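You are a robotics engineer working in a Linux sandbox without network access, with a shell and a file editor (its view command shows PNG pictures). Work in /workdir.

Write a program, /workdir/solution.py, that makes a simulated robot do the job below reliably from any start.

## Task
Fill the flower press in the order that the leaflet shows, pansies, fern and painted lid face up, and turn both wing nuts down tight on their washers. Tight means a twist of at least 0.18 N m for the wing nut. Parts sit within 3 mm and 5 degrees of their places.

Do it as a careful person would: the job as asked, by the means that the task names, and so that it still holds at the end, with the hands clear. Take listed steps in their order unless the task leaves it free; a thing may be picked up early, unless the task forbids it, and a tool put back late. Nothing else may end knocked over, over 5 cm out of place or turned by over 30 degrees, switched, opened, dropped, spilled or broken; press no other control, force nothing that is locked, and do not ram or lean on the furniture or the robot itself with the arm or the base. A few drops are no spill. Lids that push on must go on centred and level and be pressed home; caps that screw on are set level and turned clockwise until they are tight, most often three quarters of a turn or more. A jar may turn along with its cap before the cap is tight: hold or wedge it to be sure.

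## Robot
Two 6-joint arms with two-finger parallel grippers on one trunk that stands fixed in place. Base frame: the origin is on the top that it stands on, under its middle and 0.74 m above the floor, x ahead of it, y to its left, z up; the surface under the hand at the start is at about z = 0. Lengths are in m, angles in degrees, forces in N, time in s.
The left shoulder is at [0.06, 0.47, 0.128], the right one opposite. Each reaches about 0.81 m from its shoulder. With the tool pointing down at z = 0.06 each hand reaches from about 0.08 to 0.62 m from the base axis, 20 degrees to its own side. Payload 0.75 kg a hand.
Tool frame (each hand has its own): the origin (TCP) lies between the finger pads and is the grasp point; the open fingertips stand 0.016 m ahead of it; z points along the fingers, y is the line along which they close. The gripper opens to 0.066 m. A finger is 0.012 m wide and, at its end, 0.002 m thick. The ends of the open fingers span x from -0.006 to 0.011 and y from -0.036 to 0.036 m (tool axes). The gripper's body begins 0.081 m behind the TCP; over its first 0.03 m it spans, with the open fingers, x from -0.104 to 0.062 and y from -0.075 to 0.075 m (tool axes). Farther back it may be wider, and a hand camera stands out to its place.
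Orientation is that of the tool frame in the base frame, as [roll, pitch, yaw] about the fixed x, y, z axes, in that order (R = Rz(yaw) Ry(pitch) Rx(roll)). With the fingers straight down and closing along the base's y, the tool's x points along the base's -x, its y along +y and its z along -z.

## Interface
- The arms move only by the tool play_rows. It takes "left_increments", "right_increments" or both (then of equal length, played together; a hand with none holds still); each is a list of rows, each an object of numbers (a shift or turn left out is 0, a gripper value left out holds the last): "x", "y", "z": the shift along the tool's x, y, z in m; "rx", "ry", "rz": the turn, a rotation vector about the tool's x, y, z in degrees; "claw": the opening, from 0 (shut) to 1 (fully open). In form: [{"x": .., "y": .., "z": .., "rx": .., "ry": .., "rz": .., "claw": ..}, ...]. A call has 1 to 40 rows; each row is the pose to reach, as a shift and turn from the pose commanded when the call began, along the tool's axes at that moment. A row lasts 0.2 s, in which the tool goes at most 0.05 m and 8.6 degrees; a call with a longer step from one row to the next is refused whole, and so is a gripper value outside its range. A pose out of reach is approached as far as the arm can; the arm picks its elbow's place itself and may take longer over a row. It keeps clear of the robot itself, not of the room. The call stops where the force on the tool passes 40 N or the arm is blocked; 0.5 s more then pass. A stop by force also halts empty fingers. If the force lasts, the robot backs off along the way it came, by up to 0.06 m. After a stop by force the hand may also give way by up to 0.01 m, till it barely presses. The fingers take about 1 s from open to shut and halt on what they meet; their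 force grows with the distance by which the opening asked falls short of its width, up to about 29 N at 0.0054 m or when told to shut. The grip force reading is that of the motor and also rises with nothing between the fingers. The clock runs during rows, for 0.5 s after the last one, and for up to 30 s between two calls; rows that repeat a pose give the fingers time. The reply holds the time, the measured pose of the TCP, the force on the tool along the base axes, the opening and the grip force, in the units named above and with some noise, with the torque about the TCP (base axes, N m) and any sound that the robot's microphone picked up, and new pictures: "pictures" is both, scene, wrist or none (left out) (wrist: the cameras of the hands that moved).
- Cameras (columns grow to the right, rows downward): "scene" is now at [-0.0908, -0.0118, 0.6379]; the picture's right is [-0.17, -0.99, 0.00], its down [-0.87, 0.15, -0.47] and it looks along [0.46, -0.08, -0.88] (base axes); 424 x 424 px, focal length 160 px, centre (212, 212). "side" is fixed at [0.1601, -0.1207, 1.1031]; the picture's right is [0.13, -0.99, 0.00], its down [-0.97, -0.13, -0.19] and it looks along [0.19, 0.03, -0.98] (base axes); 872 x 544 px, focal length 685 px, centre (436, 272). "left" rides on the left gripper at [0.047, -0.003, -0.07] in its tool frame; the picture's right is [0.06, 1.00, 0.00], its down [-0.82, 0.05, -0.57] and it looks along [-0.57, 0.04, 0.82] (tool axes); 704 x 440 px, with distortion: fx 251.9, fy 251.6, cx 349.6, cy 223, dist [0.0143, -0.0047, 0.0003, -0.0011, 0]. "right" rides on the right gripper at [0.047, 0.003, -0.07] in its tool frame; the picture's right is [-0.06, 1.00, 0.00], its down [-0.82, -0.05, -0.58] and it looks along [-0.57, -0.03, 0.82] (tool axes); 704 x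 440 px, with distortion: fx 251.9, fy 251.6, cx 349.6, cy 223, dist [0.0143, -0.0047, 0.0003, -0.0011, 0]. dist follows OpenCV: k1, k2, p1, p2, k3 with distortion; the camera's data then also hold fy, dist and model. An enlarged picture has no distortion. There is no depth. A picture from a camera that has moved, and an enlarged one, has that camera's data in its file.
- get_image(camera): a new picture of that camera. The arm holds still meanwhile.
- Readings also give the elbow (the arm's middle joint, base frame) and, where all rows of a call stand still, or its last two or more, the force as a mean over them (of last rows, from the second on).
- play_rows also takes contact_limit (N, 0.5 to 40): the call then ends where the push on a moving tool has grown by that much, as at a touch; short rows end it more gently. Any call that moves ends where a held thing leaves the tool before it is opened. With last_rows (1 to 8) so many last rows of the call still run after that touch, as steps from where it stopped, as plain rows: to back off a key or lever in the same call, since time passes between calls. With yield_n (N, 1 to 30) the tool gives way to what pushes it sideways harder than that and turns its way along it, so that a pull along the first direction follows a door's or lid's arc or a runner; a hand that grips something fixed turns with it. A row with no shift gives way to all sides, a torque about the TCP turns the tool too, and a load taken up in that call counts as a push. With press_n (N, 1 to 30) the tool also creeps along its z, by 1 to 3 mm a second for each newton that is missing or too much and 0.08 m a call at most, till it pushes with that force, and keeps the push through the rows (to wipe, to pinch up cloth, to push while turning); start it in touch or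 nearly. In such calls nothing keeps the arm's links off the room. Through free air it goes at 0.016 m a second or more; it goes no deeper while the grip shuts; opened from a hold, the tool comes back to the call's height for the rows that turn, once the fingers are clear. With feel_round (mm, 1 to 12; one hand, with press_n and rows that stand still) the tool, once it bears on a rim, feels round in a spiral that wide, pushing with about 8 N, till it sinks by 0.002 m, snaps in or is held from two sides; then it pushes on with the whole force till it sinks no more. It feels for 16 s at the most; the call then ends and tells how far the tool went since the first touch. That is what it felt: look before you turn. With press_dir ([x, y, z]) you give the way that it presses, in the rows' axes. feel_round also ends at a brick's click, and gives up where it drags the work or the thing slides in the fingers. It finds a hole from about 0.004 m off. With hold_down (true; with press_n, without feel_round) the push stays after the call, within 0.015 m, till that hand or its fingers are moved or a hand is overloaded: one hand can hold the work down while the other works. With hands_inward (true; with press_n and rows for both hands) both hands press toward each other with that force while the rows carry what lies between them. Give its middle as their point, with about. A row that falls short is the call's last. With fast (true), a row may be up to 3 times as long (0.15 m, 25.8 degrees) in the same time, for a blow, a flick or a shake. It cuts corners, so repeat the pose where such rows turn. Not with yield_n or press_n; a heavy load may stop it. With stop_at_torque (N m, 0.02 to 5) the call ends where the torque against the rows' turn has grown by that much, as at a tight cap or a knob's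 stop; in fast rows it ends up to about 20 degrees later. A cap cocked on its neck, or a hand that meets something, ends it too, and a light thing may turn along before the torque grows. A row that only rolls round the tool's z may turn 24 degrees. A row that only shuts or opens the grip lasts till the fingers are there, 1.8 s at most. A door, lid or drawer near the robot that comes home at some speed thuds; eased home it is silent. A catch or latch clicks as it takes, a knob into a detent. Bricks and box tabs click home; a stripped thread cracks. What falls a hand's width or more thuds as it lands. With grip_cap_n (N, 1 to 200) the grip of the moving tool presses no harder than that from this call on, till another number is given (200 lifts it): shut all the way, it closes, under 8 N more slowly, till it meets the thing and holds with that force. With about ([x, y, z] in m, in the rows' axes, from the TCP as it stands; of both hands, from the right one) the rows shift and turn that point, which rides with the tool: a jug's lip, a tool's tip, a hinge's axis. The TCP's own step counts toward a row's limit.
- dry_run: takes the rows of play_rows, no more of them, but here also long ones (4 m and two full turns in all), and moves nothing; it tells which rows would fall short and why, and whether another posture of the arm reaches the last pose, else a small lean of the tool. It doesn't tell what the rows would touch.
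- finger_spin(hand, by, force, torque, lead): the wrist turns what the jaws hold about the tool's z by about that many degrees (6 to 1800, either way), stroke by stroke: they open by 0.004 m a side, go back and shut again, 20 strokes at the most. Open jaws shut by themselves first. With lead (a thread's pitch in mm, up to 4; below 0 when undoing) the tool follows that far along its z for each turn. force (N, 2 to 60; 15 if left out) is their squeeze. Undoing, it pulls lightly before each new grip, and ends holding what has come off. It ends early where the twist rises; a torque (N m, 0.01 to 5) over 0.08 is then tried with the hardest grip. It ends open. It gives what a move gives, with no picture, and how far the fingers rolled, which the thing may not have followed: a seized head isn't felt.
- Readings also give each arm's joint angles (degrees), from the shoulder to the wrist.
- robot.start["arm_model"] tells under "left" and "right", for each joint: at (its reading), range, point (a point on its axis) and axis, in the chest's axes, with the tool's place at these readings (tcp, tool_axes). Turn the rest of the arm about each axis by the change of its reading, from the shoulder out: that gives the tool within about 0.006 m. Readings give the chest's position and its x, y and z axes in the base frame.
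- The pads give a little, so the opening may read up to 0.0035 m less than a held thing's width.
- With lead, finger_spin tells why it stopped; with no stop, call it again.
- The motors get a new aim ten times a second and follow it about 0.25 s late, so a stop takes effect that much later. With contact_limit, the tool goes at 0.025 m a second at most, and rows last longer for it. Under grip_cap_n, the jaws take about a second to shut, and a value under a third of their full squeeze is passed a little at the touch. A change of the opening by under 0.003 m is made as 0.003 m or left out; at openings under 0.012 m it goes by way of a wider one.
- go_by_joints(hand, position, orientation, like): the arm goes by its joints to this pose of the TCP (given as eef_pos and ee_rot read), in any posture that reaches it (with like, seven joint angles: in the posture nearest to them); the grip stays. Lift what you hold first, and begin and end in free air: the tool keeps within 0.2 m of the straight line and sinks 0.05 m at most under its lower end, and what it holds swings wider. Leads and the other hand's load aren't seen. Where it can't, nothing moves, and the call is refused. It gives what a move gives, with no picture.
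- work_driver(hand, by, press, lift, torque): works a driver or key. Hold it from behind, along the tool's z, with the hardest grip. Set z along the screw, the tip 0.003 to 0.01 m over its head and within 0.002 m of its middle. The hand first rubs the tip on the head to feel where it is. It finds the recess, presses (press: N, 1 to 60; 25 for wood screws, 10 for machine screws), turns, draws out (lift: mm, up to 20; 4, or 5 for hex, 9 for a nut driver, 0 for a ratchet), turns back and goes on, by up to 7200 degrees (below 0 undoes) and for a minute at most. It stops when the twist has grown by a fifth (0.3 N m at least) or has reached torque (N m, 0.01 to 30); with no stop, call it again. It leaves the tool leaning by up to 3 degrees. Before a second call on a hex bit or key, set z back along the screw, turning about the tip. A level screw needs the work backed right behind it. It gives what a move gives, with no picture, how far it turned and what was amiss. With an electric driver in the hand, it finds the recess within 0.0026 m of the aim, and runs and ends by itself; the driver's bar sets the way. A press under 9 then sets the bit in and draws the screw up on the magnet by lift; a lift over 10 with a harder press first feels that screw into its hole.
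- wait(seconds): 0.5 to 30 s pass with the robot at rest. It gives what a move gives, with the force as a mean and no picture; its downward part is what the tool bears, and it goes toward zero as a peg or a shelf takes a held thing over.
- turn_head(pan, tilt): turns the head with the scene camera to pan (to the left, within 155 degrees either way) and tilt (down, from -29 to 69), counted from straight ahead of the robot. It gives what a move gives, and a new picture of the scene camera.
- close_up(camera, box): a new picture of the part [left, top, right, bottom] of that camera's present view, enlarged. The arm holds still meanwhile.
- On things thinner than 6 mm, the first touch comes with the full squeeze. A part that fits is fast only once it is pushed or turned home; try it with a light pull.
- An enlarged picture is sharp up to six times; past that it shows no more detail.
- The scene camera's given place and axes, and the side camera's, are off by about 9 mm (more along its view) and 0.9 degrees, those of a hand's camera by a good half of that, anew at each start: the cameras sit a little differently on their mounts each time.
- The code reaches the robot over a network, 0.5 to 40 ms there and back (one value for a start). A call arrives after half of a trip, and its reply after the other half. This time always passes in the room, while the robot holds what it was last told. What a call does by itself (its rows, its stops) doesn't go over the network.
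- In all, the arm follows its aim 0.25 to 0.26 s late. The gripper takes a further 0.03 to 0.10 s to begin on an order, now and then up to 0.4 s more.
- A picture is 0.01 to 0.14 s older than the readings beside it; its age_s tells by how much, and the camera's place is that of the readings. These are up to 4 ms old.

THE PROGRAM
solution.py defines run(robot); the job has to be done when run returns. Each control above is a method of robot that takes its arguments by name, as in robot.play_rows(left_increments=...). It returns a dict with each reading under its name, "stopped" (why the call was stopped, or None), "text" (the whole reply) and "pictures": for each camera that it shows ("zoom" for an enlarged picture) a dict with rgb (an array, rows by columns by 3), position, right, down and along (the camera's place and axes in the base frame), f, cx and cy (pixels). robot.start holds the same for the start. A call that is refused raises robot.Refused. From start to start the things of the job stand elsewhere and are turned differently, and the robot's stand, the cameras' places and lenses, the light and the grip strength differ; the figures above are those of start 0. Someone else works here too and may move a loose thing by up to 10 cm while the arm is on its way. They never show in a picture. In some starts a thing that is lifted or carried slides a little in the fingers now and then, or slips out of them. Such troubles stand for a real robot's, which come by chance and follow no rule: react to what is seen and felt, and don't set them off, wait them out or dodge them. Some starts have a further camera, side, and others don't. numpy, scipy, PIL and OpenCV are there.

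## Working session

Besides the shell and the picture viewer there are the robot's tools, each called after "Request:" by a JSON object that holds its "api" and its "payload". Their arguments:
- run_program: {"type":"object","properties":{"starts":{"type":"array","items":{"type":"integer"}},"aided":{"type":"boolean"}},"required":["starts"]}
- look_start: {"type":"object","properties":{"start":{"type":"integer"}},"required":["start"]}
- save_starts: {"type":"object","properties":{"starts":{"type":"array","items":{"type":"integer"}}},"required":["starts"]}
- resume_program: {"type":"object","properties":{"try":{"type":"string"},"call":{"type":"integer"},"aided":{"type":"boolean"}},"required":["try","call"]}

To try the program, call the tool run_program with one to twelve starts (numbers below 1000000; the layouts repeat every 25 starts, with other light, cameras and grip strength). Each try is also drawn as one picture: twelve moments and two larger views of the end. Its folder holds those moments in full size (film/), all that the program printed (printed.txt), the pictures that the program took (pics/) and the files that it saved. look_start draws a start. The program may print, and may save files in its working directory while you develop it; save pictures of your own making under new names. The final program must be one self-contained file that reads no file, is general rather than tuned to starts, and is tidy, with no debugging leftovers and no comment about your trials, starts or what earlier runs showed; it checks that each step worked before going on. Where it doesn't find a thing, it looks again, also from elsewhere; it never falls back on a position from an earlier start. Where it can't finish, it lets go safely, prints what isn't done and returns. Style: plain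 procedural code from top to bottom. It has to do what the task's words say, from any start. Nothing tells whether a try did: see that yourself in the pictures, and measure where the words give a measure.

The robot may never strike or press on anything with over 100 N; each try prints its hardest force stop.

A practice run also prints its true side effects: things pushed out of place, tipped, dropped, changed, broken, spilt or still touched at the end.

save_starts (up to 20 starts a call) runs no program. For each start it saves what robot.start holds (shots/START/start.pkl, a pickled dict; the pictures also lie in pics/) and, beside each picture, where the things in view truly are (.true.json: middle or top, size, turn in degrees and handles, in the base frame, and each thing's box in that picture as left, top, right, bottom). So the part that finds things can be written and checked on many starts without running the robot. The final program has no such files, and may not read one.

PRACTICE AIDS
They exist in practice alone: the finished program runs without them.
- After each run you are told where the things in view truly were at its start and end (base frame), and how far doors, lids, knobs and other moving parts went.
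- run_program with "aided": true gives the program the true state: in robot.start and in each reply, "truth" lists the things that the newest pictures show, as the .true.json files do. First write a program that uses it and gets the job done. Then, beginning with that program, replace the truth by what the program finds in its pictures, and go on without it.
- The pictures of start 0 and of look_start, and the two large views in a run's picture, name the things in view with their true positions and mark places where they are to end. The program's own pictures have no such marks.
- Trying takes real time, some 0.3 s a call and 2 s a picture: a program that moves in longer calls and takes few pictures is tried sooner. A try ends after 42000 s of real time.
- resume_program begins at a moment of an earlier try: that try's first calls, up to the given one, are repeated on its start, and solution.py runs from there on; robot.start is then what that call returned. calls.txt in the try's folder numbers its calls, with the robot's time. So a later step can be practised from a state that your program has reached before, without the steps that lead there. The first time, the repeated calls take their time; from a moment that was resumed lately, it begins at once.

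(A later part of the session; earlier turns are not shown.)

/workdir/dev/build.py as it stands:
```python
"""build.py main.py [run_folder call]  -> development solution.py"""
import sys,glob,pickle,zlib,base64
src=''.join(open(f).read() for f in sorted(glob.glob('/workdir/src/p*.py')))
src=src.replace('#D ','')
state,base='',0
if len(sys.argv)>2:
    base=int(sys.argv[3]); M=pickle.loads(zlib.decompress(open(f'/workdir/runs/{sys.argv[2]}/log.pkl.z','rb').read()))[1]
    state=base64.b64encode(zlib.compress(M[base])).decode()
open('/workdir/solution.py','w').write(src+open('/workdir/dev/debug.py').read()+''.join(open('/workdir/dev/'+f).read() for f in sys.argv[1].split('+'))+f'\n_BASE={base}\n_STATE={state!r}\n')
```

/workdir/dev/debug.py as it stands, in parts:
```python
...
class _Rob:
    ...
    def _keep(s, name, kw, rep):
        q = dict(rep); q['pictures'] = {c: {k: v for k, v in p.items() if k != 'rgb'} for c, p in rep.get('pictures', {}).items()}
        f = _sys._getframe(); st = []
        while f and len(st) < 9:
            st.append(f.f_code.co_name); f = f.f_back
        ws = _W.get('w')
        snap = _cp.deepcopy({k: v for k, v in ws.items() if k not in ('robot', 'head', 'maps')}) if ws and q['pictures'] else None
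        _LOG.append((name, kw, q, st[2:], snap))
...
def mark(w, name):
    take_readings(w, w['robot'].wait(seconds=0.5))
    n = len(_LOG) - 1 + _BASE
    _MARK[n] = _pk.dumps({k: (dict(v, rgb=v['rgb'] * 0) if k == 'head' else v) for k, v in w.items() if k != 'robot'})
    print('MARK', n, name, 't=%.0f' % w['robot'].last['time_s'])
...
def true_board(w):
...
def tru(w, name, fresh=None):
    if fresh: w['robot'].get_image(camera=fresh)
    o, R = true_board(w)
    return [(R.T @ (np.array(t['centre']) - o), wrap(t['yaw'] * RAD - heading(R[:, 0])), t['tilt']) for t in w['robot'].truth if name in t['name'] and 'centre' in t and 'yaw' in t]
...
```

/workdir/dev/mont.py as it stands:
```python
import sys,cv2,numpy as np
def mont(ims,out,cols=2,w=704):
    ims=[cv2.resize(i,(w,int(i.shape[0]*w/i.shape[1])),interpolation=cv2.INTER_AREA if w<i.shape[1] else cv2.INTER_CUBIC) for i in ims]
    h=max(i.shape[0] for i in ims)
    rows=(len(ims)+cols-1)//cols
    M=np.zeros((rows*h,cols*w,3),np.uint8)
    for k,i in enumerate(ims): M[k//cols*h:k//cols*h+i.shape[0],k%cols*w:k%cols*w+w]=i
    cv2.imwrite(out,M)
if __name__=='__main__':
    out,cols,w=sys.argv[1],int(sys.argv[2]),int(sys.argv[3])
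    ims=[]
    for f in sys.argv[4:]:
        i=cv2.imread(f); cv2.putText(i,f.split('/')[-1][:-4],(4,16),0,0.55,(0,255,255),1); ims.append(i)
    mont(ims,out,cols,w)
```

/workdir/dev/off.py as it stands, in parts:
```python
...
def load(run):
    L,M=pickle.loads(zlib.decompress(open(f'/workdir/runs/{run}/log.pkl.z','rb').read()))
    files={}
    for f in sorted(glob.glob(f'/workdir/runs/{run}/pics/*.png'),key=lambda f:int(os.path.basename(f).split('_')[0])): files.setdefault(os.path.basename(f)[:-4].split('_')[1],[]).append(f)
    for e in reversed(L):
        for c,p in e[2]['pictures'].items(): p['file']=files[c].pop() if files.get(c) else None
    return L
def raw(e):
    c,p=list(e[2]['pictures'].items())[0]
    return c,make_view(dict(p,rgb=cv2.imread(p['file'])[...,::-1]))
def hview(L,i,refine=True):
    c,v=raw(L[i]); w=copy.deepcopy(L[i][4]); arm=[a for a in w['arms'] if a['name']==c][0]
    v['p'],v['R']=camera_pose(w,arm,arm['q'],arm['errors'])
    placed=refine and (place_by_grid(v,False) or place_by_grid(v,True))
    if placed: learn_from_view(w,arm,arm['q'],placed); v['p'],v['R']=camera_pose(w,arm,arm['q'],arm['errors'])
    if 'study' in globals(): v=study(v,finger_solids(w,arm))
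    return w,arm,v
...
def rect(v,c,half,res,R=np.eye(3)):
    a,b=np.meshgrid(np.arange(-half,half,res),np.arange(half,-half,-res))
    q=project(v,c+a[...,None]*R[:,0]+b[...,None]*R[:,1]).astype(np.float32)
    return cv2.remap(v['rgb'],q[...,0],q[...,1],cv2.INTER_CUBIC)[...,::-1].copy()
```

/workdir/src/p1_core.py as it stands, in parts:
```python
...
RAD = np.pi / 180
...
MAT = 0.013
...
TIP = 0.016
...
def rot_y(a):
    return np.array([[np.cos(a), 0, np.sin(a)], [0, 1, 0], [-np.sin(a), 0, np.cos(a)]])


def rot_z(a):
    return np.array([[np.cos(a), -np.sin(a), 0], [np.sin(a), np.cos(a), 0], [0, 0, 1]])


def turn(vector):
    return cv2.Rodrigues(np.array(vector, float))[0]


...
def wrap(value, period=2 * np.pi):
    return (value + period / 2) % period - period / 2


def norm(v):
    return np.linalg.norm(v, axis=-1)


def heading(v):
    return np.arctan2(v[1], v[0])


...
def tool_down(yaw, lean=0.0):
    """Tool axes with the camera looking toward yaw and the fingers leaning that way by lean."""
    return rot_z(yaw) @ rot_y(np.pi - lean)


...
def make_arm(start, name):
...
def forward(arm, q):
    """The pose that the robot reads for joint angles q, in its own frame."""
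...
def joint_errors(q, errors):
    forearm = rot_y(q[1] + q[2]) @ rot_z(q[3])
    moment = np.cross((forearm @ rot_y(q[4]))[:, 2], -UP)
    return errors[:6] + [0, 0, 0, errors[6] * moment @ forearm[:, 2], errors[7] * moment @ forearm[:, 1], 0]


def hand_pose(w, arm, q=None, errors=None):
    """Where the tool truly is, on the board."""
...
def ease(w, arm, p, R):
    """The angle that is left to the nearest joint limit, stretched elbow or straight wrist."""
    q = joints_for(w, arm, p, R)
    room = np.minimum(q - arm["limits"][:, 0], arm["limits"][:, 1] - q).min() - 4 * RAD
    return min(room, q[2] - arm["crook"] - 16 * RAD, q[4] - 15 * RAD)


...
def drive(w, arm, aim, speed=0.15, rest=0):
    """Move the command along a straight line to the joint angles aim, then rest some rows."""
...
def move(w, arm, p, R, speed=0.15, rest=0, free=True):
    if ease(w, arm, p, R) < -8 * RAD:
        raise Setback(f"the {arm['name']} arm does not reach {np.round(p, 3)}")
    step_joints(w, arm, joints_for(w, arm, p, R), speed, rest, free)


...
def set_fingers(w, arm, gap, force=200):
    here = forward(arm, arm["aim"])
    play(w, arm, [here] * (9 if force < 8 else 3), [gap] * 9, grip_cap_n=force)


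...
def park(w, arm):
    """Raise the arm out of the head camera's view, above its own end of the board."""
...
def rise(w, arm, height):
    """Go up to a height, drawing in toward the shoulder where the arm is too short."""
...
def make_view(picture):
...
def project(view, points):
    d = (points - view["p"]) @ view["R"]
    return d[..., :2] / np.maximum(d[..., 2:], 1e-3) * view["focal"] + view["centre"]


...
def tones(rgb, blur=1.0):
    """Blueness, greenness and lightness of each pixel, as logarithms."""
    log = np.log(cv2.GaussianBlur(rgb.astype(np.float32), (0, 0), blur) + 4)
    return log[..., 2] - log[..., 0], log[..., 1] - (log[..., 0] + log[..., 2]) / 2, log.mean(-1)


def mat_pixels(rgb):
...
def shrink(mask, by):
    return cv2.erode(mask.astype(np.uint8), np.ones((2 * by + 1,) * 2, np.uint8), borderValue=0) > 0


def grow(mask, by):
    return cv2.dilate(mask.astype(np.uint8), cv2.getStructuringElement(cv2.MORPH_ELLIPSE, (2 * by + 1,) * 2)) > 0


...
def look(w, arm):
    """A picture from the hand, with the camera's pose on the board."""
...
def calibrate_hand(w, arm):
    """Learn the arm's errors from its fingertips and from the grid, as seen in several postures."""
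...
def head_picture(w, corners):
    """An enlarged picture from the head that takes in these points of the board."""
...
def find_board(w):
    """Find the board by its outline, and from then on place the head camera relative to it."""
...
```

View /workdir/pics/a1.png

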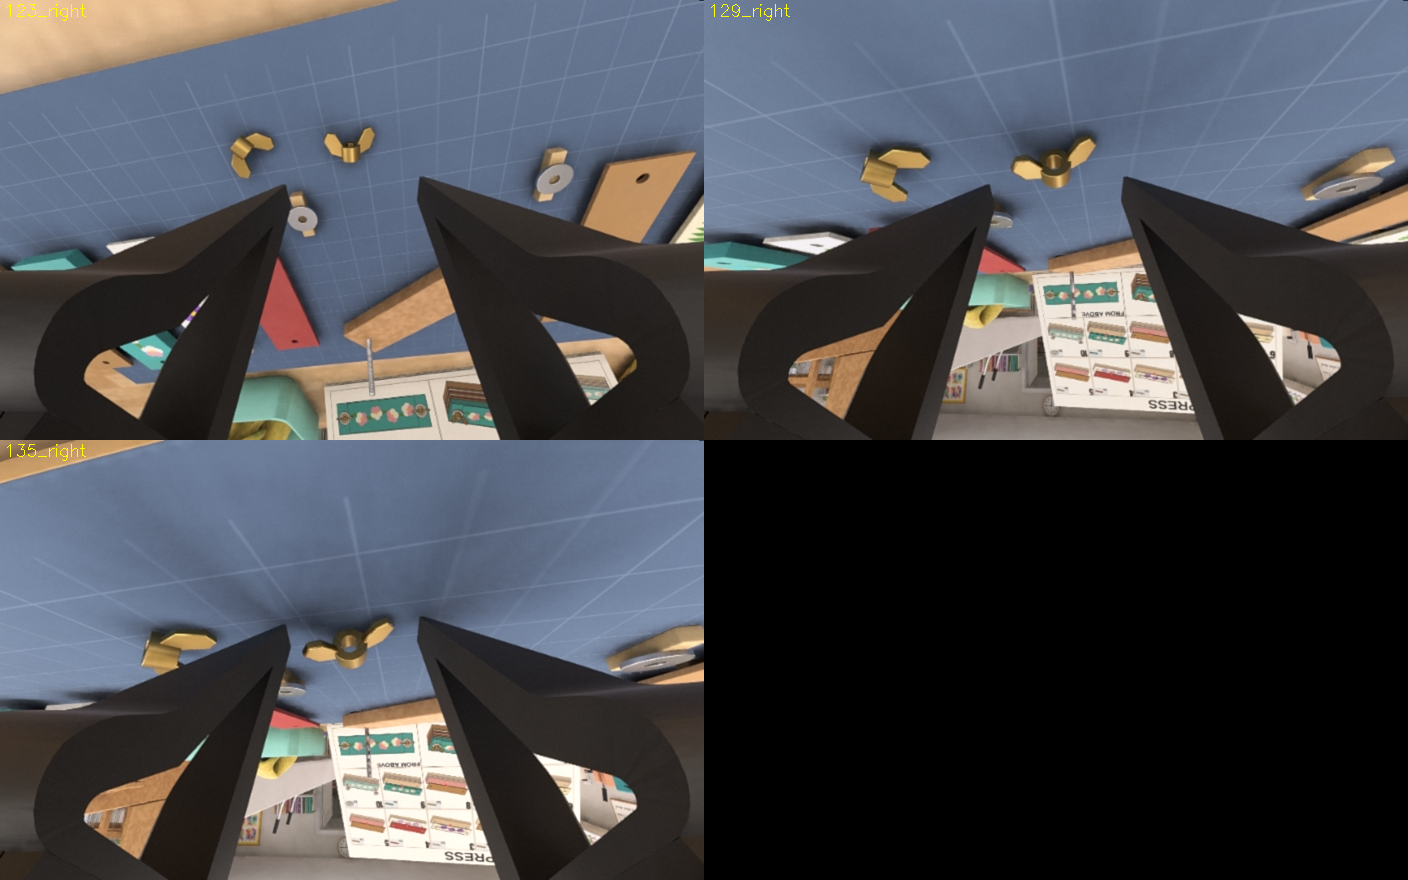

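```bash
cd /workdir; ls runs; python3 - <<'EOF'
import os; os.chdir('/workdir')
exec(open('dev/off.py').read())
L=load('010_start0')
ims=[]
for i,e in enumerate(L):
    if e[2]['pictures'] and 'right' in e[2]['pictures'] and i>len(L)-20:
        c,v=raw(e); ims.append(v['rgb'][100:260,250:460,::-1])
mont(ims,'pics/a1.png',3,630)
for e in L[-2:]: print(e[1], e[2]['text'])
EOF
```

```text
004_start0
005_start0
005_start1
005_start10
005_start13
006_start2
006_start3
006_start4
006_start5
006_start6
006_start7
007_start0
008_start0
008_start3
009_start0
010_start0
{'right_increments': [{'x': 0.0, 'y': 0.0, 'z': 0.0, 'rx': 0.0, 'ry': 0.0, 'rz': 0.0, 'claw': 0.0}, {'x': 0.0, 'y': 0.0, 'z': 0.0, 'rx': 0.0, 'ry': 0.0, 'rz': 0.0, 'claw': 0.0}, {'x': 0.0, 'y': 0.0, 'z': 0.0, 'rx': 0.0, 'ry': 0.0, 'rz': 0.0, 'claw': 0.0}], 'grip_cap_n': 15} time_s: 194.2
left_eef_pos: [0.2407, 0.4699, 0.3258]
left_ee_rot: [179.8, -0.7, -179.8]
left_wrist_force: [0.0, 0.3, 0.0]
left_mean force: [0.01, -0.05, -0.12]
left_ft_torque: [0.05, 0.05, -0.01]
left_finger_gap: 0.0659
left_grip_force: 0.1
left_joint angles: [0.2, -29.7, 0.0, 98.8, -0.2, 111.7, 0.3]
left_elbow: [-0.0371, 0.47, 0.4181]
right_eef_pos: [0.2452, -0.1863, 0.0298]
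right_ee_rot: [-179.2, 34.4, 175.0]
right_wrist_force: [-2.2, 0.8, 6.9]
right_mean force: [-1.49, 2.03, 7.51]
right_ft_torque: [-0.16, -0.19, -0.08]
right_finger_gap: 0.034
right_grip_force: 13.0
right_joint angles: [76.1, 8.4, 0.0, 129.1, -48.1, 48.8, 116.0]
right_elbow: [0.0849, -0.37, 0.416]
right joints allow a turn about the tool's z of: [60.0, -290.0]
chest position: [-0.0, -0.0, 0.128]
chest axes: [[1.0, 0.0, 0.0001], [0.0, 1.0, -0.0001], [-0.0001, 0.0001, 1.0]]
head pan, tilt: [-7.9, 55.0]
{'right_increments': [{'x': -0.001482, 'y': 0.000315, 'z': -0.002098, 'rx': -0.119951, 'ry': -0.036407, 'rz': 0.075934}, {'x': -0.003368, 'y': 0.000716, 'z': -0.004768, 'rx': -0.272451, 'ry': -0.079342, 'rz': 0.171684}, {'x': -0.005874, 'y': 0.001249, 'z': -0.008315, 'rx': -0.474832, 'ry': -0.130499, 'rz': 0.297246}, {'x': -0.008925, 'y': 0.001898, 'z': -0.012632, 'rx': -0.721114, 'ry': -0.18377, 'rz': 0.447449}, {'x': -0.01219, 'y': 0.002593, 'z': -0.017255, 'rx': -0.984942, 'ry': -0.229911, 'rz': 0.604807}, {'x': -0.015241, 'y': 0.003242, 'z': -0.021572, 'rx': -1.231847, 'ry': -0.262924, 'rz': 0.748382}, {'x': -0.017747, 'y': 0.003775, 'z': -0.025119, 'rx': -1.435189, 'ry': -0.282812, 'rz': 0.863712}, {'x': -0.019633, 'y': 0.004176, 'z': -0.027789, 'rx': -1.588675, 'ry': -0.293516, 'rz': 0.94891}, {'x': -0.021115, 'y': 0.004491, 'z': -0.029887, 'rx': -1.709558, 'ry': -0.299371, 'rz': 1.014838}, {'x': -0.021115, 'y': 0.004491, 'z': -0.029887, 'rx': -1.709558, 'ry': -0.299371, 'rz': 1.014838}, {'x': -0.021115, 'y': 0.004491, 'z': -0.029887, 'rx': -1.709558, 'ry': -0.299371, 'rz': 1.014838}, {'x': -0.021115, 'y': 0.004491, 'z': -0.029887, 'rx': -1.709558, 'ry': -0.299371, 'rz': 1.014838}]} time_s: 196.1
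left_eef_pos: [0.2407, 0.4699, 0.3258]
left_ee_rot: [179.8, -0.7, -179.8]
left_wrist_force: [-0.1, 0.5, -0.9]
left_ft_torque: [-0.01, 0.0, 0.04]
left_finger_gap: 0.0659
left_grip_force: 0.1
left_joint angles: [0.2, -29.7, 0.0, 98.8, -0.2, 111.7, 0.3]
left_elbow: [-0.0371, 0.47, 0.4181]
right_eef_pos: [0.2435, -0.1889, 0.0352]
right_ee_rot: [-178.5, 34.0, 175.1]
right_wrist_force: [-1.5, -0.3, 0.8]
right_ft_torque: [-0.1, -0.1, -0.06]
right_finger_gap: 0.01
right_grip_force: 12.5
right_joint angles: [76.2, 7.4, 0.0, 129.0, -46.4, 50.1, 114.2]
right_elbow: [0.0831, -0.3748, 0.418]
right joints allow a turn about the tool's z of: [60.0, -290.0]
chest position: [-0.0, -0.0, 0.128]
chest axes: [[1.0, 0.0, 0.0], [0.0, 1.0, 0.0], [0.0, 0.0, 1.0]]
head pan, tilt: [-7.9, 55.0]
stopped in row 5 (right hand): the held thing left the tool; the commanded pose is now the measured one
```

View /workdir/pics/a1.png

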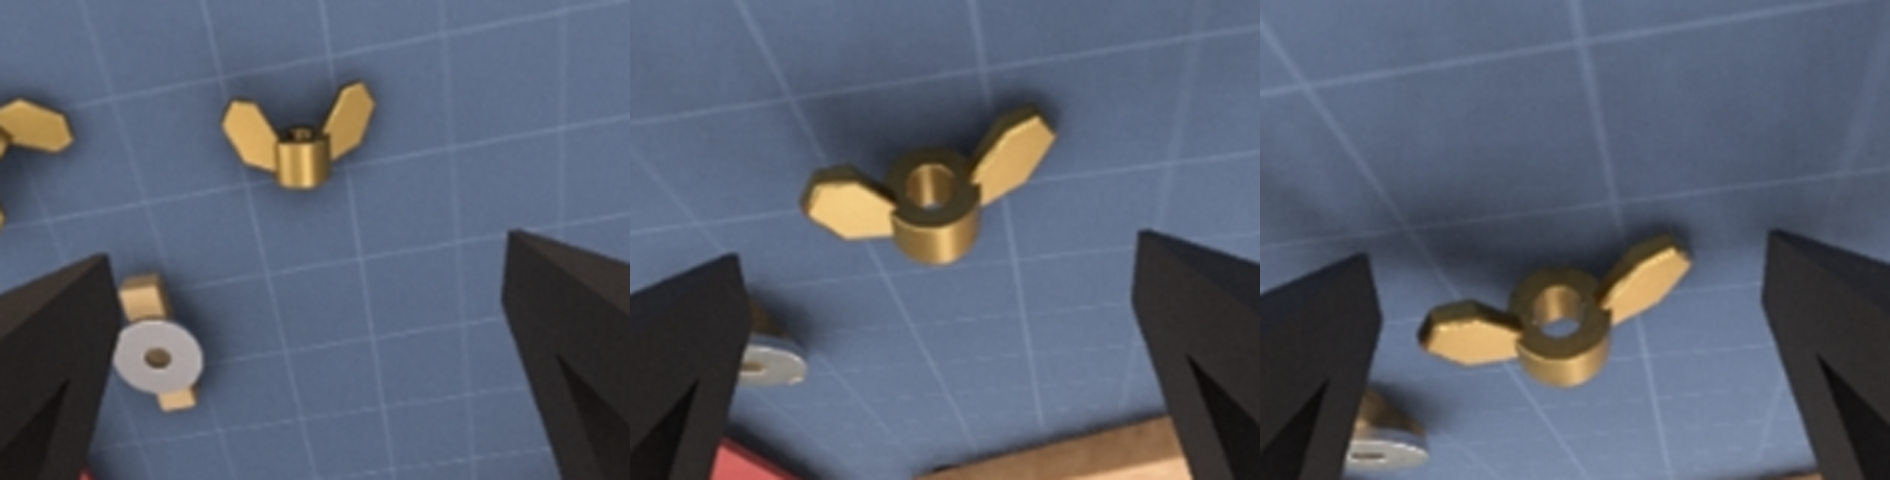

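```bash
cd /workdir; python3 - <<'EOF'
import cv2,numpy as np,sys
sys.path.insert(0,'dev')
from mont import mont
ims=[cv2.imread('runs/010_start0/film/'+f) for f in ('07_122s.png','11_196s.png')]
print([i.shape for i in ims]); mont(ims,'pics/a1.png',2,800)
EOF
python3 - <<'EOF'
import pickle,numpy as np
st=pickle.load(open('/workdir/shots/0/start.pkl','rb')); m=st['arm_model']['right']; print(m['range'])
exec(open('/workdir/dev/off.py').read()); a=make_arm(st,'right'); print([round(x,4) for x in a['lengths']],a['crook']/RAD,a['shoulder']*1000)
EOF
```

```text
[(400, 640, 3), (400, 640, 3)]
[[-175.0, 175.0], [-104.0, 70.0], [0.0, 0.0], [2.0, 178.0], [-175.0, 175.0], [-105.0, 126.0], [-175.0, 175.0]]
[np.float64(0.3059), np.float64(0.2999), np.float64(0.1997)] 11.234049694434763 [  60. -470.  128.]
```

View /workdir/pics/a1.png

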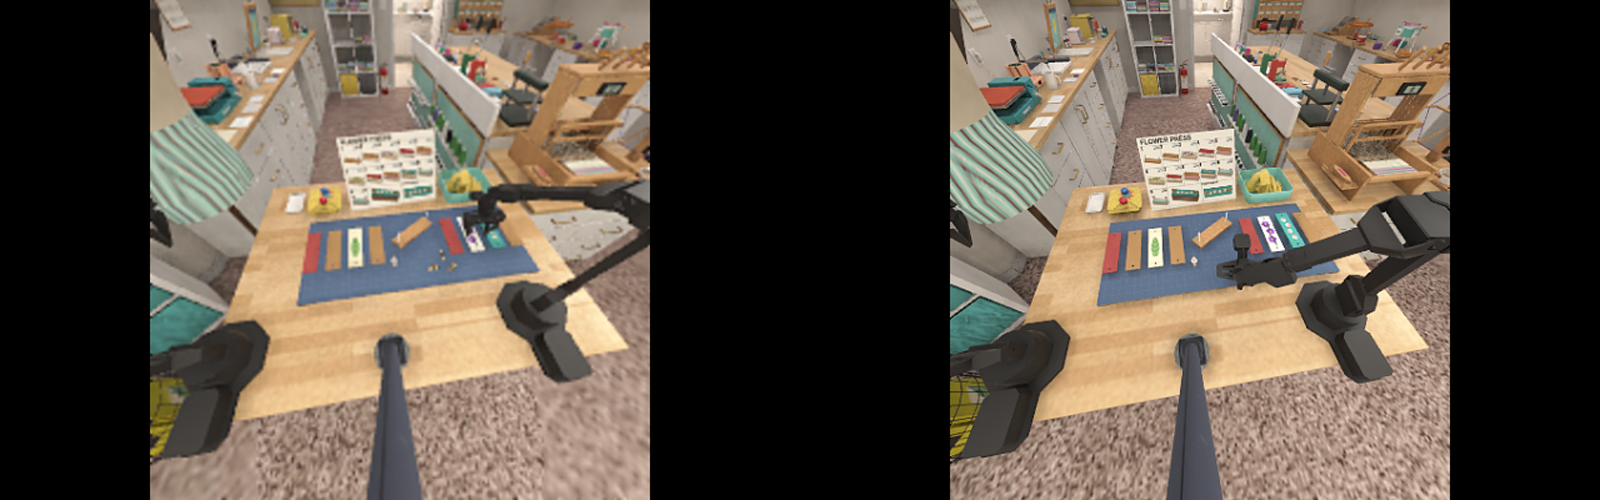

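```bash
cd /workdir; cat > dev/e7.py <<'EOF'
def main(w, resumed):
    a = w['arms'][1]
    side = make_view(w['robot'].start['pictures']['side'])
    for j6, gap in ((0, 0.066), (90, 0.066), (170, 0.035)):
        drive(w, a, np.array([55, -45, 125, 0, 10.0, j6]) * RAD, rest=4); set_fingers(w, a, gap)
        p, R = forward(a, a['q']); c = project(side, p - 0.07 * R[:, 2])
        w['robot'].close_up(camera='side', box=[int(c[0] - 130), int(c[1] - 130), int(c[0] + 130), int(c[1] + 130)])
EOF
python3 dev/build.py e7.py 009_start0 33
```

```text
(no output)
```

Request:
{"api": "resume_program", "payload": {"try": "009_start0", "call": 33, "aided": true}}

```text
start 0: the program ran to its end; ended at 77 s after 0 calls; force stops 0; side effects: none; picture: runs/011_start0/film.png
truly, at the start (base frame, m): flower press base middle [0.438, -0.142, 0.05], turned 125.0 degrees; corrugated card middle [0.398, 0.015, 0.023], turned -180.0 degrees; pansy blotter middle [0.398, -0.381, 0.023], turned -180.0 degrees; felt pad middle [0.398, -0.297, 0.023], turned -180.0 degrees; corrugated card middle [0.398, 0.183, 0.023], turned -180.0 degrees; fern blotter middle [0.398, 0.099, 0.023], turned -180.0 degrees; felt pad middle [0.397, 0.267, 0.023], turned -180.0 degrees; corrugated card middle [0.399, -0.549, 0.023], turned -180.0 degrees; painted press lid middle [0.398, -0.465, 0.027], turned -180.0 degrees; thick washer middle [0.308, -0.046, 0.023], turned 90.0 degrees; thick washer middle [0.308, -0.236, 0.023], turned 90.0 degrees; wing nut middle [0.257, -0.189, 0.02], turned -97.0 degrees; wing nut middle [0.251, -0.259, 0.02], turned 125.0 degrees; flower press project board middle [0.378, -0.141, 0.011], turned -90.0 degrees
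truly, at the end (base frame, m): flower press base middle [0.438, -0.142, 0.05], turned 125.0 degrees; corrugated card middle [0.398, 0.015, 0.023], turned -180.0 degrees; pansy blotter middle [0.398, -0.381, 0.023], turned -180.0 degrees; felt pad middle [0.398, -0.297, 0.023], turned -180.0 degrees; corrugated card middle [0.398, 0.183, 0.023], turned -180.0 degrees; fern blotter middle [0.398, 0.099, 0.023], turned -180.0 degrees; felt pad middle [0.397, 0.267, 0.023], turned -180.0 degrees; corrugated card middle [0.399, -0.549, 0.023], turned -180.0 degrees; painted press lid middle [0.398, -0.465, 0.027], turned -180.0 degrees; thick washer middle [0.308, -0.046, 0.023], turned 90.0 degrees; thick washer middle [0.308, -0.236, 0.023], turned 90.0 degrees; wing nut middle [0.257, -0.189, 0.02], turned -97.0 degrees; wing nut middle [0.251, -0.259, 0.02], turned 125.0 degrees; dress form middle [0.65, 0.62, 0.424], turned to -0.0 degrees (shut 0.0, open 360.0)
truly, parts that move: dress form turns from 0 (shut) to 360 (open) degrees: -0 at the start, -0 to -0 on the way, -0 at the end
Traceback (most recent call last):
  File "solution.py", line 593, in run
    main(w, bool(_STATE))
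    ~~~~^^^^^^^^^^^^^^^^^
  File "solution.py", line 625, in main
    side = make_view(w['robot'].start['pictures']['side'])
                     ~~~~~~~~~~~~~~~~~~~~~~~~~~~~^^^^^^^^
KeyError: 'side'
```

```bash
cd /workdir; sed -i "s/side = make_view(w\['robot'\].start\['pictures'\]\['side'\])/side = make_view(w['robot'].get_image(camera='side')['pictures']['side'])/" dev/e7.py; python3 dev/build.py e7.py 009_start0 33
```

```text
(no output)
```

Request:
{"api": "resume_program", "payload": {"try": "009_start0", "call": 33}}

```text
start 0: the program ran to its end; ended at 95 s after 10 calls; force stops 0; side effects: none; picture: runs/012_start0/film.png
truly, at the start (base frame, m): flower press base middle [0.438, -0.142, 0.05], turned 125.0 degrees; corrugated card middle [0.398, 0.015, 0.023], turned -180.0 degrees; pansy blotter middle [0.398, -0.381, 0.023], turned -180.0 degrees; felt pad middle [0.398, -0.297, 0.023], turned -180.0 degrees; corrugated card middle [0.398, 0.183, 0.023], turned -180.0 degrees; fern blotter middle [0.398, 0.099, 0.023], turned -180.0 degrees; felt pad middle [0.397, 0.267, 0.023], turned -180.0 degrees; corrugated card middle [0.399, -0.549, 0.023], turned -180.0 degrees; painted press lid middle [0.398, -0.465, 0.027], turned -180.0 degrees; thick washer middle [0.308, -0.046, 0.023], turned 90.0 degrees; thick washer middle [0.308, -0.236, 0.023], turned 90.0 degrees; wing nut middle [0.257, -0.189, 0.02], turned -97.0 degrees; wing nut middle [0.251, -0.259, 0.02], turned 125.0 degrees; flower press project board middle [0.378, -0.141, 0.011], turned -90.0 degrees
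truly, at the end (base frame, m): flower press base middle [0.438, -0.142, 0.05], turned 125.0 degrees; corrugated card middle [0.398, 0.015, 0.023], turned -180.0 degrees; pansy blotter middle [0.398, -0.381, 0.023], turned -180.0 degrees; felt pad middle [0.398, -0.297, 0.023], turned -180.0 degrees; corrugated card middle [0.398, 0.183, 0.023], turned -180.0 degrees; fern blotter middle [0.398, 0.099, 0.023], turned -180.0 degrees; felt pad middle [0.397, 0.267, 0.023], turned -180.0 degrees; corrugated card middle [0.399, -0.549, 0.023], turned -180.0 degrees; painted press lid middle [0.398, -0.465, 0.027], turned -180.0 degrees; thick washer middle [0.308, -0.046, 0.023], turned 90.0 degrees; thick washer middle [0.308, -0.236, 0.023], turned 90.0 degrees; wing nut middle [0.257, -0.189, 0.02], turned -97.0 degrees; wing nut middle [0.251, -0.259, 0.02], turned 125.0 degrees; flower press project board middle [0.378, -0.141, 0.011], turned -90.0 degrees; dress form middle [0.65, 0.62, 0.424], turned to -0.0 degrees (shut 0.0, open 360.0)
truly, parts that move: dress form turns from 0 (shut) to 360 (open) degrees: -0 at the start, -0 to -0 on the way, -0 at the end
```

```bash
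cd /workdir; cat > dev/t15.py <<'EOF'
exec(open('dev/off.py').read())
L=load('012_start0'); ims=[]
for i,e in enumerate(L):
    if 'zoom' in e[2]['pictures']:
        c,v=raw(e); w=e[4]; a=w['arms'][1]
        p,R=forward(a,a['q']+joint_errors(a['q'],a['errors']))
        k=int(abs(R[2,0])>abs(R[2,1]))
        A=np.c_[-R[:,2],R[:,k],R[:,0]]
        im=rect(v,p-0.07*R[:,2],0.13,0.0004,A); im=np.clip((im/255.)**0.6*255,0,255).astype(np.uint8)
        for t in range(-120,121,20):
            u=int(325+t/0.4); cv2.line(im,(0,u),(650,u),(0,255,255),1); cv2.putText(im,'xy'[k]+str(-t),(0,u),0,0.4,(0,0,255))
        for t in range(-40,200,20):
            u=int(325+(t-70)/0.4); cv2.line(im,(u,0),(u,650),(0,255,255),1); cv2.putText(im,str(-t),(u,10),0,0.4,(0,0,255))
        ims.append(im)
mont(ims,'pics/a1.png',3,650)
EOF
python3 dev/t15.py
```

```text
(no output)
```

View /workdir/pics/a1.png

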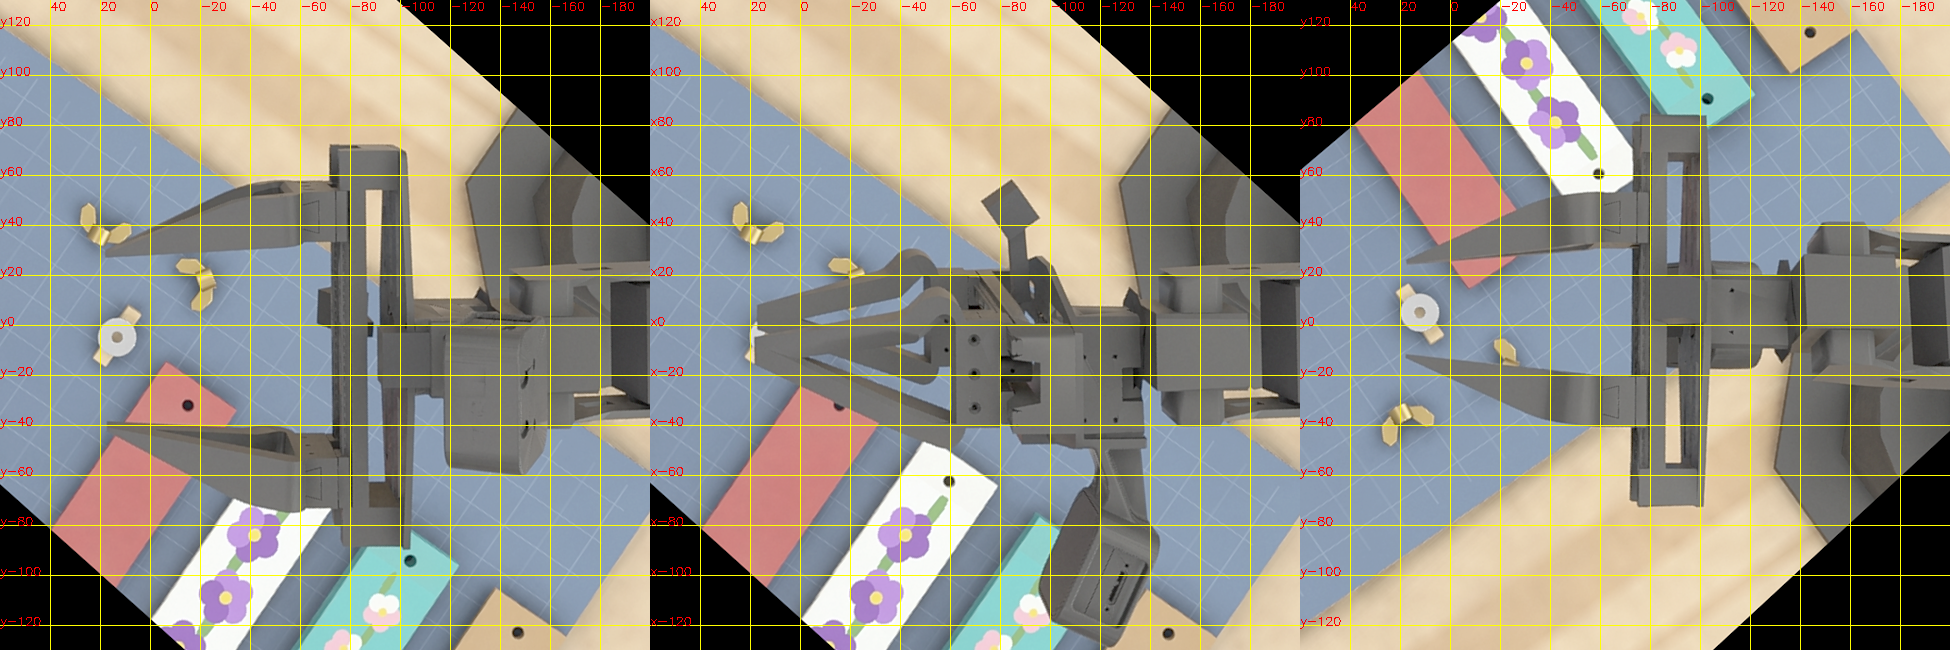

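```bash
cd /workdir; cat > src/p2_vision.py <<'EOF'


# ---------------------------------------------------------------- the parts

def block(x, y, z):
    return np.array([[a, b, c] for a in x for b in y for c in z], float)


def disc(radius, z, x=0.0, count=24):
    angles = np.arange(count) * 2 * np.pi / count
    return np.array([[x + radius * np.cos(a), radius * np.sin(a), c] for a in angles for c in z])


def plate(thickness, colour, print_colour=None):
    rims = [disc(0.004, [thickness], x) for x in (-STUD, STUD)]
    return dict(solids=[block(np.linspace(-0.095, 0.095, 11), (-0.027, 0.027), (0, thickness))], rims=rims, width=0.054,
                height=thickness, colour=colour, print=print_colour, cell=0.0025,
                rests=[(RISER, rot_z(a * RAD)) for a in range(0, 180, 4)])


# Each part has its origin in the middle of its underside. A rest is a height and turn at which it is looked for.
RISER = 0.021
STUD, STUD_TOP = 0.08, 0.074
HUB = 0.0069
WING = np.array([[6.8, 3.2], [14, 6.2], [17.6, 15.1], [14.8, 19.8], [10.3, 18.8], [5.3, 10.2]]) / 1000
WING_TIPS = np.array([[0, -WING[2, 0], WING[2, 1]], [0, WING[2, 0], WING[2, 1]]])
NUT_RESTS = ([(MAT, rot_z(a * RAD)) for a in range(0, 180, 15)]
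             + [(MAT + z, rot_z(a * RAD) @ rot_y(pitch * RAD) @ rot_z(roll * RAD)) for a in range(0, 360, 15)
                for z, pitch, roll in ((HUB, 90, -16), (HUB, 90, 16), (0.0102, 115, 0))])
PARTS = {
    "base": dict(plate(0.012, "wood"), rims=[], rests=[(MAT, rot_z(a * RAD)) for a in range(0, 180, 4)]),
    "card": plate(0.004, "wood"),
    "felt": plate(0.004, "red"),
    "pansies": plate(0.004, "pale", "purple"),
    "fern": plate(0.004, "pale", "leaf"),
    "lid": plate(0.012, "teal", "petal"),
    "washer": dict(solids=[disc(0.012, (0, 0.003))], rims=[], width=0.024, height=0.003, colour="steel", print=None,
                   cell=0.001, rests=[(RISER, np.eye(3))]),
    "nut": dict(solids=[disc(HUB, (0, 0.0096))] + [np.array([[x, s * r, z] for r, z in WING for x in (-0.0015, 0.0015)]) for s in (-1, 1)],
                rims=[], width=2 * WING[2, 0], height=WING[:, 1].max(), colour="brass", print=None, cell=0.001, rests=NUT_RESTS),
    "studs": dict(solids=[np.r_[disc(0.003, np.linspace(0.054, STUD_TOP - 0.0015, 3), x), disc(0.0019, [STUD_TOP], x)] for x in (-STUD, STUD)],
                  rims=[], colour="steel", print=None, open_below=0.056),
}
LEAFLET = ["card", "pansies", "felt", "card", "fern", "felt", "card", "lid"]


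def placed_solids(kind, p, R):
    return [p + solid @ R.T for solid in PARTS[kind]["solids"]]


def finger_solids(gap):
    return [np.r_[block((-0.002, 0.0082), side * (gap / 2 + np.array([0, 0.002])), [TIP]),
                  block((-0.03, 0.034), side * (gap / 2 + np.array([-0.001, 0.023])), [-0.045])] for side in (-1, 1)]


# ---------------------------------------------------------------- finding and measuring parts

def ramp(value, low, high):
    return np.clip((value - low) / (high - low), 0, 1)


def study(view, camera):
    """Add to a view how well each pixel fits each colour, judged against the board as this camera shows it."""
    mat = shrink(mat_pixels(view["rgb"]), 2)
    blue, green, light = tones(view["rgb"], 0.7)
    if mat.mean() > 0.08 or "mat" not in camera:
        camera["mat"] = [np.median(t[mat]) for t in (blue, green, light)]
    blue, green, light = (t - m for t, m in zip((blue, green, light), camera["mat"]))
    warm, cool, lit = ramp(blue, -0.5, -0.68), ramp(blue, -0.3, -0.1), ramp(light, -1.2, -0.8)
    grey = ramp(blue, -0.12, -0.26) * ramp(blue, -0.72, -0.58) * ramp(abs(green), 0.16, 0.09)
    view["colours"] = dict(
        mat=ramp(np.hypot(blue, 2 * green), 0.34, 0.18), wood=warm * ramp(abs(green - 0.05), 0.18, 0.11) * lit,
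        brass=warm * ramp(green, 0.03, 0.11) * ramp(green, 0.36, 0.28), red=warm * ramp(green, -0.1, -0.2),
        teal=cool * ramp(green, 0.12, 0.24), purple=cool * ramp(green, -0.08, -0.18), leaf=warm * ramp(green, 0.16, 0.26),
        pale=ramp(blue, -0.12, -0.24) * ramp(blue, -0.78, -0.66) * ramp(light, 0.28, 0.44),
        petal=ramp(green, 0.14, 0.06) * ramp(light, 0.2, 0.4), steel=grey * ramp(light, -0.8, -0.5))
    view["smooth"] = cv2.GaussianBlur(view["rgb"].astype(np.float32), (0, 0), 0.6)
    view["seen"] = shrink(np.ones(mat.shape, bool), 3)
    return view


def hull(view, solid):
    """The corners of a convex solid that make its outline in a view, in order, and their pixels."""
    solid = solid[(solid - view["p"]) @ view["R"][:, 2] > 0.008]
    pixels = project(view, solid)
    order = cv2.convexHull(pixels.astype(np.float32), returnPoints=False)[:, 0] if len(solid) > 2 else []
    return solid[order], pixels[order]


def silhouette(view, solids):
    mask = np.zeros(view["rgb"].shape[:2], np.uint8)
    for solid in solids:
        pixels = hull(view, solid)[1]
        if len(pixels):
            cv2.fillConvexPoly(mask, np.round(pixels * 8).astype(np.int32), 1, shift=3)
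    return mask > 0


def without(view, solids):
    return dict(view, seen=view["seen"] & ~grow(silhouette(view, solids), 3))


def sample(image, pixels):
    pixels = pixels.astype(np.float32)
    return cv2.remap(image.astype(np.float32, copy=False), pixels[..., 0], pixels[..., 1], cv2.INTER_LINEAR)


def likeness(view, kind):
    part = PARTS[kind]
    return np.maximum(view["colours"][part["colour"]], view["colours"][part["print"] or part["colour"]])


def level_grid(centre, half, cell, z):
    x, y = (c + cell * np.arange(-round(h / cell), round(h / cell) + 1) for c, h in zip(centre, half))
    return np.stack(np.broadcast_arrays(x[None], y[:, None], z), -1)


def search(view, kind, centre, half, least):
    """Rough poses, with their scores, at which the kind's outline matches the view within half of centre."""
    part = PARTS[kind]
    cell, level = part["cell"], part["rests"][0][0] + min(part["height"], 0.008)
    pad = int(max(norm(solid).max() for solid in part["solids"]) * 1.15 / cell) + 5
    grid = level_grid(centre[:2], np.array([half, half]) + pad * cell, cell, level)
    pixels = project(view, grid)
    seen = sample(view["seen"], pixels)
    match = seen * (2 * sample(likeness(view, kind), pixels) - 1)
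    if (match > 0).sum() < 60:
        return []
    ray = np.r_[centre[:2], level] - view["p"]
    found = []
    for z, R in part["rests"]:
        inside = np.zeros((2 * pad + 1,) * 2, np.uint8)
        for solid in placed_solids(kind, np.array([0, 0, z]), R):
            flat = (solid[:, :2] - np.outer(solid[:, 2] - level, ray[:2] / ray[2])) / cell + pad
            cv2.fillConvexPoly(inside, cv2.convexHull(np.round(flat * 8).astype(np.int32)), 1, shift=3)
        ring = grow(inside, 3) & (inside == 0)
        pattern = (inside / inside.sum() - ring / ring.sum()).astype(np.float32)
        score = cv2.matchTemplate(match, pattern, cv2.TM_CCORR) / np.maximum(cv2.matchTemplate(seen, abs(pattern), cv2.TM_CCORR), 1.3)
        peaks = (score > least) & (score == cv2.dilate(score, np.ones((9, 9), np.uint8)))
        found += [(score[i, j], np.r_[grid[i + pad, j + pad, :2], z], R) for i, j in np.argwhere(peaks)]
    return sorted(found, key=lambda f: -f[0])


def outline(view, kind, p, R):
    """Points along the part's visible outline, and the way out of the part in the picture."""
    part = PARTS[kind]
    loops = [hull(view, solid) for solid in placed_solids(kind, p, R)]
    count = len(loops)
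    loops += [hull(view, p + rim @ R.T) for rim in part["rims"]]
    points, ways = [np.zeros((0, 3))], [np.zeros((0, 2))]
    for k, (corners, pixels) in enumerate(loops):
        if len(corners) < 3:
            continue
        sides = np.roll(pixels, -1, 0) - pixels
        ends = np.r_[0, np.cumsum(np.minimum(norm(sides), 900))]
        marks = np.arange(0.5, ends[-1], 4 if count == 1 and k == 0 and ends[-1] > 400 else 1.2)
        i = np.searchsorted(ends, marks) - 1
        some = corners[i] + (np.roll(corners, -1, 0) - corners)[i] * ((marks - ends[i]) / np.diff(ends)[i])[:, None]
        way = sides[i][:, ::-1] * [1, -1] / norm(sides[i])[:, None] * (1 if k < count else -1)
        keep = (some - p) @ R[:, 2] > part.get("open_below", -1)
        for _, other in loops[:k] + loops[k + 1:count] if k < count else ():
            if len(other) > 2:
                outward = (np.roll(other, -1, 0) - other)[:, ::-1] * [1, -1]
                keep &= (((project(view, some) + 1.5 * way)[:, None] - other) * outward).sum(-1).max(1) > 0
        points.append(some[keep])
        ways.append(way[keep])
    points, ways = np.concatenate(points), np.concatenate(ways)
    shown = sample(view["seen"], project(view, points)[None])[0] > 0.9 if len(points) else []
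    return points[shown], ways[shown]


def edges(view, like, pixels, ways, span):
    """How far along each way the part's edge lies, and how clear that edge is."""
    steps = np.arange(-span - 3, span + 3.1, 0.5)
    lines = pixels[:, None] + steps[:, None] * ways[:, None]
    colour, like, seen = sample(view["smooth"], lines), sample(like, lines), sample(view["seen"], lines)
    slope = norm(np.gradient(colour, 0.5, axis=1)) / (colour.mean(-1).mean(1, keepdims=True) + 20)
    slope = ndimage.gaussian_filter1d(slope, 1, axis=1)
    like = ndimage.uniform_filter1d(like, 4, axis=1)
    before, after, middle = like[:, 2:-10], like[:, 10:-2], slope[:, 6:-6]
    crest = (middle >= slope[:, 5:-7]) & (middle > slope[:, 7:-5]) & (seen[:, 6:-6] > 0.9)
    clear = crest * np.sqrt(middle) * ramp(middle, 0.015, 0.04) * (0.1 + before) * (0.3 + np.maximum(before - after, 0))
    rows, best = np.arange(len(lines)), (clear * np.exp(-0.7 * (steps[6:-6] / span) ** 2)).argmax(1)
    a, b, c = (slope[rows, best + 6 + k] for k in (-1, 0, 1))
    offset = steps[best + 6] + 0.5 * np.clip((c - a) / (2 * np.maximum(2 * b - a - c, 1e-9)), -0.5, 0.5)
    return offset, np.minimum(clear[rows, best] / 0.2, 1)


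def freedom(x=0.0, z=0.0, tilt=0.0, yaw=0.0):
    """The ways in which a pose may be off, as columns: shift, and turn about the part's origin."""
    return np.diag([x, x, z, tilt * RAD, tilt * RAD, yaw * RAD])


def fit_outline(view, kind, p, R, free, slack):
    """Fit a pose that is within about slack of the part to its edges. Gives the pose and the share of edge found."""
    like, amounts, start = likeness(view, kind), np.zeros(free.shape[1]), (p, R)
    widest = float(np.clip(slack * view["focal"][0] / norm(p - view["p"]), 3, 24))
    share = 0.0
    for span in np.round(np.r_[np.geomspace(widest, 3, 5), 2.5, 2.5] * 2) / 2:
        points, ways = outline(view, kind, p, R)
        if len(points) < 20:
            return p, R, 0.0
        own, pixels = (points - p) @ R, project(view, points)
        offset, clear = edges(view, like, pixels, ways, span)
        for scale in span * np.array([0.8, 0.5, 0.3]):
            d = (p + own @ R.T - view["p"]) @ view["R"]
            pull = np.c_[ways, -(ways * d[:, :2]).sum(1) / d[:, 2]] @ view["R"].T * view["focal"][0] / d[:, 2:]
            J = np.c_[pull, np.cross(own @ R.T, pull)] @ free
            miss = offset - ((project(view, p + own @ R.T) - pixels) * ways).sum(1)
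            weight = clear / (1 + (miss / scale) ** 2) ** 2 / (6 * scale ** 2)
            amounts += np.linalg.solve(J.T * weight @ J + np.eye(len(amounts)), J.T @ (miss * weight) - amounts)
            change = free @ amounts
            p, R = start[0] + change[:3], turn(change[3:]) @ start[1]
        share = np.mean((abs(miss) < 1.3) * ramp(clear, 0.1, 0.4))
    return p, R, share


def overlap(view, kind, p, R):
    """How well the part's colour fills its outline and ends there: 1 at best."""
    inside = silhouette(view, placed_solids(kind, p, R))
    ring = grow(inside, int(np.clip(0.003 * view["focal"][0] / norm(p - view["p"]), 2, 8))) & ~inside & view["seen"]
    inside &= view["seen"]
    if min(inside.sum(), ring.sum()) < 30:
        return 0.0
    like = likeness(view, kind)
    return like[inside].mean() - like[ring].mean()


def share_of(view, colour, solids):
    inside = silhouette(view, solids) & view["seen"]
    return view["colours"][colour][inside].mean() if inside.sum() > 8 else 0.0


def is_genuine(view, kind, p, R):
    """Tell a part from others of its colour and size: by its print, its studs or its hole."""
    if PARTS[kind]["print"]:
        return share_of(view, PARTS[kind]["print"], [p + block((-0.05, 0.05), (-0.015, 0.015), [PARTS[kind]["height"]]) @ R.T]) > 0.12
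    if kind in ("base", "card"):
        shafts = [p + disc(0.002, (0.02, 0.06), x) @ R.T for x in (-STUD, STUD)]
        return (share_of(view, "steel", shafts) > 0.4) == (kind == "base")
    if kind == "washer":
        return share_of(view, "steel", [p + disc(0.002, [0.003]) @ R.T]) < 0.7
    return True


def measure(view, kind, centre, half):
    """The parts of a kind that a view shows within half of centre, each with its fitted pose and a score."""
    found, tried = [], []
    for _, p, R in search(view, kind, centre, half, 0.3):
        middle = p + R[:, 2] * PARTS[kind]["height"] / 2
        if sum(norm(middle - other) < PARTS[kind]["width"] / 2 for other in tried) >= (5 if kind == "nut" else 1):
            continue
        tried.append(middle)
        free = freedom(0.006, 0.006, 3, 6)
        if kind == "nut":
            free = np.c_[freedom(0.003, 0.0003, 1.5, 10), np.r_[0, 0, 0, 15 * RAD * R[:, 2]]]
        p, R, share = fit_outline(view, kind, p, R, free, 3 * PARTS[kind]["cell"])
        score = (overlap(view, kind, p, R) + share) / 2
        if score > 0.4 and is_genuine(view, kind, p, R):
            found.append(dict(kind=kind, p=p, R=R, score=score))
    return distinct(found)


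def middle_of(thing):
    return thing["p"] + thing["R"][:, 2] * PARTS[thing["kind"]]["height"] / 2


def distinct(things):
    kept = []
    for thing in sorted(things, key=lambda t: -t["score"]):
        if all(norm(middle_of(thing) - middle_of(other)) > PARTS[thing["kind"]]["width"] / 2 for other in kept):
            kept.append(thing)
    return kept
EOF
cat > dev/e8.py <<'EOF'
def main(w, resumed):
    true_board(w)
    for a in w['arms']: park(w, a)
    find_board(w)
    for y in (-0.23, 0.23):
        head_picture(w, np.array([[x, y + d, z] for x in (-.2, .2) for d in (-.24, .24) for z in (0, 0.05)]))
    for a in w['arms']:
        calibrate_hand(w, a); park(w, a)
    mark(w, 'calibrated')
    w['robot'].get_image(camera='side')
    T = [(n, t) for n in ('wing nut', 'washer', 'press base') for t in tru(w, n)] + [('l', (np.array([0.02, y, 0]), 0, 0)) for y in (-0.408, -0.324, -0.24, -0.156, 0.24, 0.324)]
    for a in w['arms']:
        for n, (c, yaw, _) in T:
            if (c[1] + w['board'][0][1]) * a['side'] > 0:
                p = np.r_[c[:2] - [0.03 * (n == 'l'), 0], 0.125 if n == 'press base' else 0.095]
                R = max((tool_down(y) for y in ((0,) if n in ('l', 'washer') else (yaw, yaw + np.pi))), key=lambda R: ease(w, a, p, R))
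                if ease(w, a, p, R) > -4 * RAD:
                    rise(w, a, 0.13); move(w, a, np.r_[p[:2], 0.13], R); move(w, a, p, R, rest=3); look(w, a)
        park(w, a)
EOF
python3 - <<'EOF'
s=open('/workdir/dev/debug.py').read()
s=s.replace("if k not in ('robot', 'head', 'maps')}) if ws and q['pictures'] else None","if k not in ('robot', 'head', 'maps', 'views')}) if ws and q['pictures'] else None\n        if snap and 'head' in ws: snap['head'] = {k: ws['head'][k] for k in 'pR'}")
open('/workdir/dev/debug.py','w').write(s)
s=open('/workdir/dev/off.py').read()
s=s.replace("if 'study' in globals(): v=study(v,finger_solids(w,arm))","p,R=hand_pose(w,arm); v=without(study(v,arm),[p+f@R.T for f in finger_solids(arm['gap'])])")
s+='''
def zview(L,i):
    c,v=raw(L[i]); return study(dict(v,**L[i][4]['head']),{})
def draw(v,things,im=None,k=1):
    im=cv2.resize(v['rgb'][...,::-1],None,fx=k,fy=k,interpolation=cv2.INTER_CUBIC) if im is None else im
    for t in things:
        pts,_=outline(v,t['kind'],t['p'],t['R'])
        for u in (project(v,pts)+.5)*k-.5: cv2.circle(im,tuple(np.round(u).astype(int).tolist()),0,(0,255,0) if t['kind']!='base' else (0,0,255),-1)
    return im
def truths(L,i,w):
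    o,R=w['tb']; return [(t['name'],R.T@(np.array(t['centre'])-o),wrap(t['yaw']*RAD-heading(R[:,0])),t['tilt']) for t in L[i][2].get('truth',[]) if 'centre' in t and 'yaw' in t]
'''
open('/workdir/dev/off.py','w').write(s)
EOF
python3 dev/build.py e8.py
```

```text
(no output)
```

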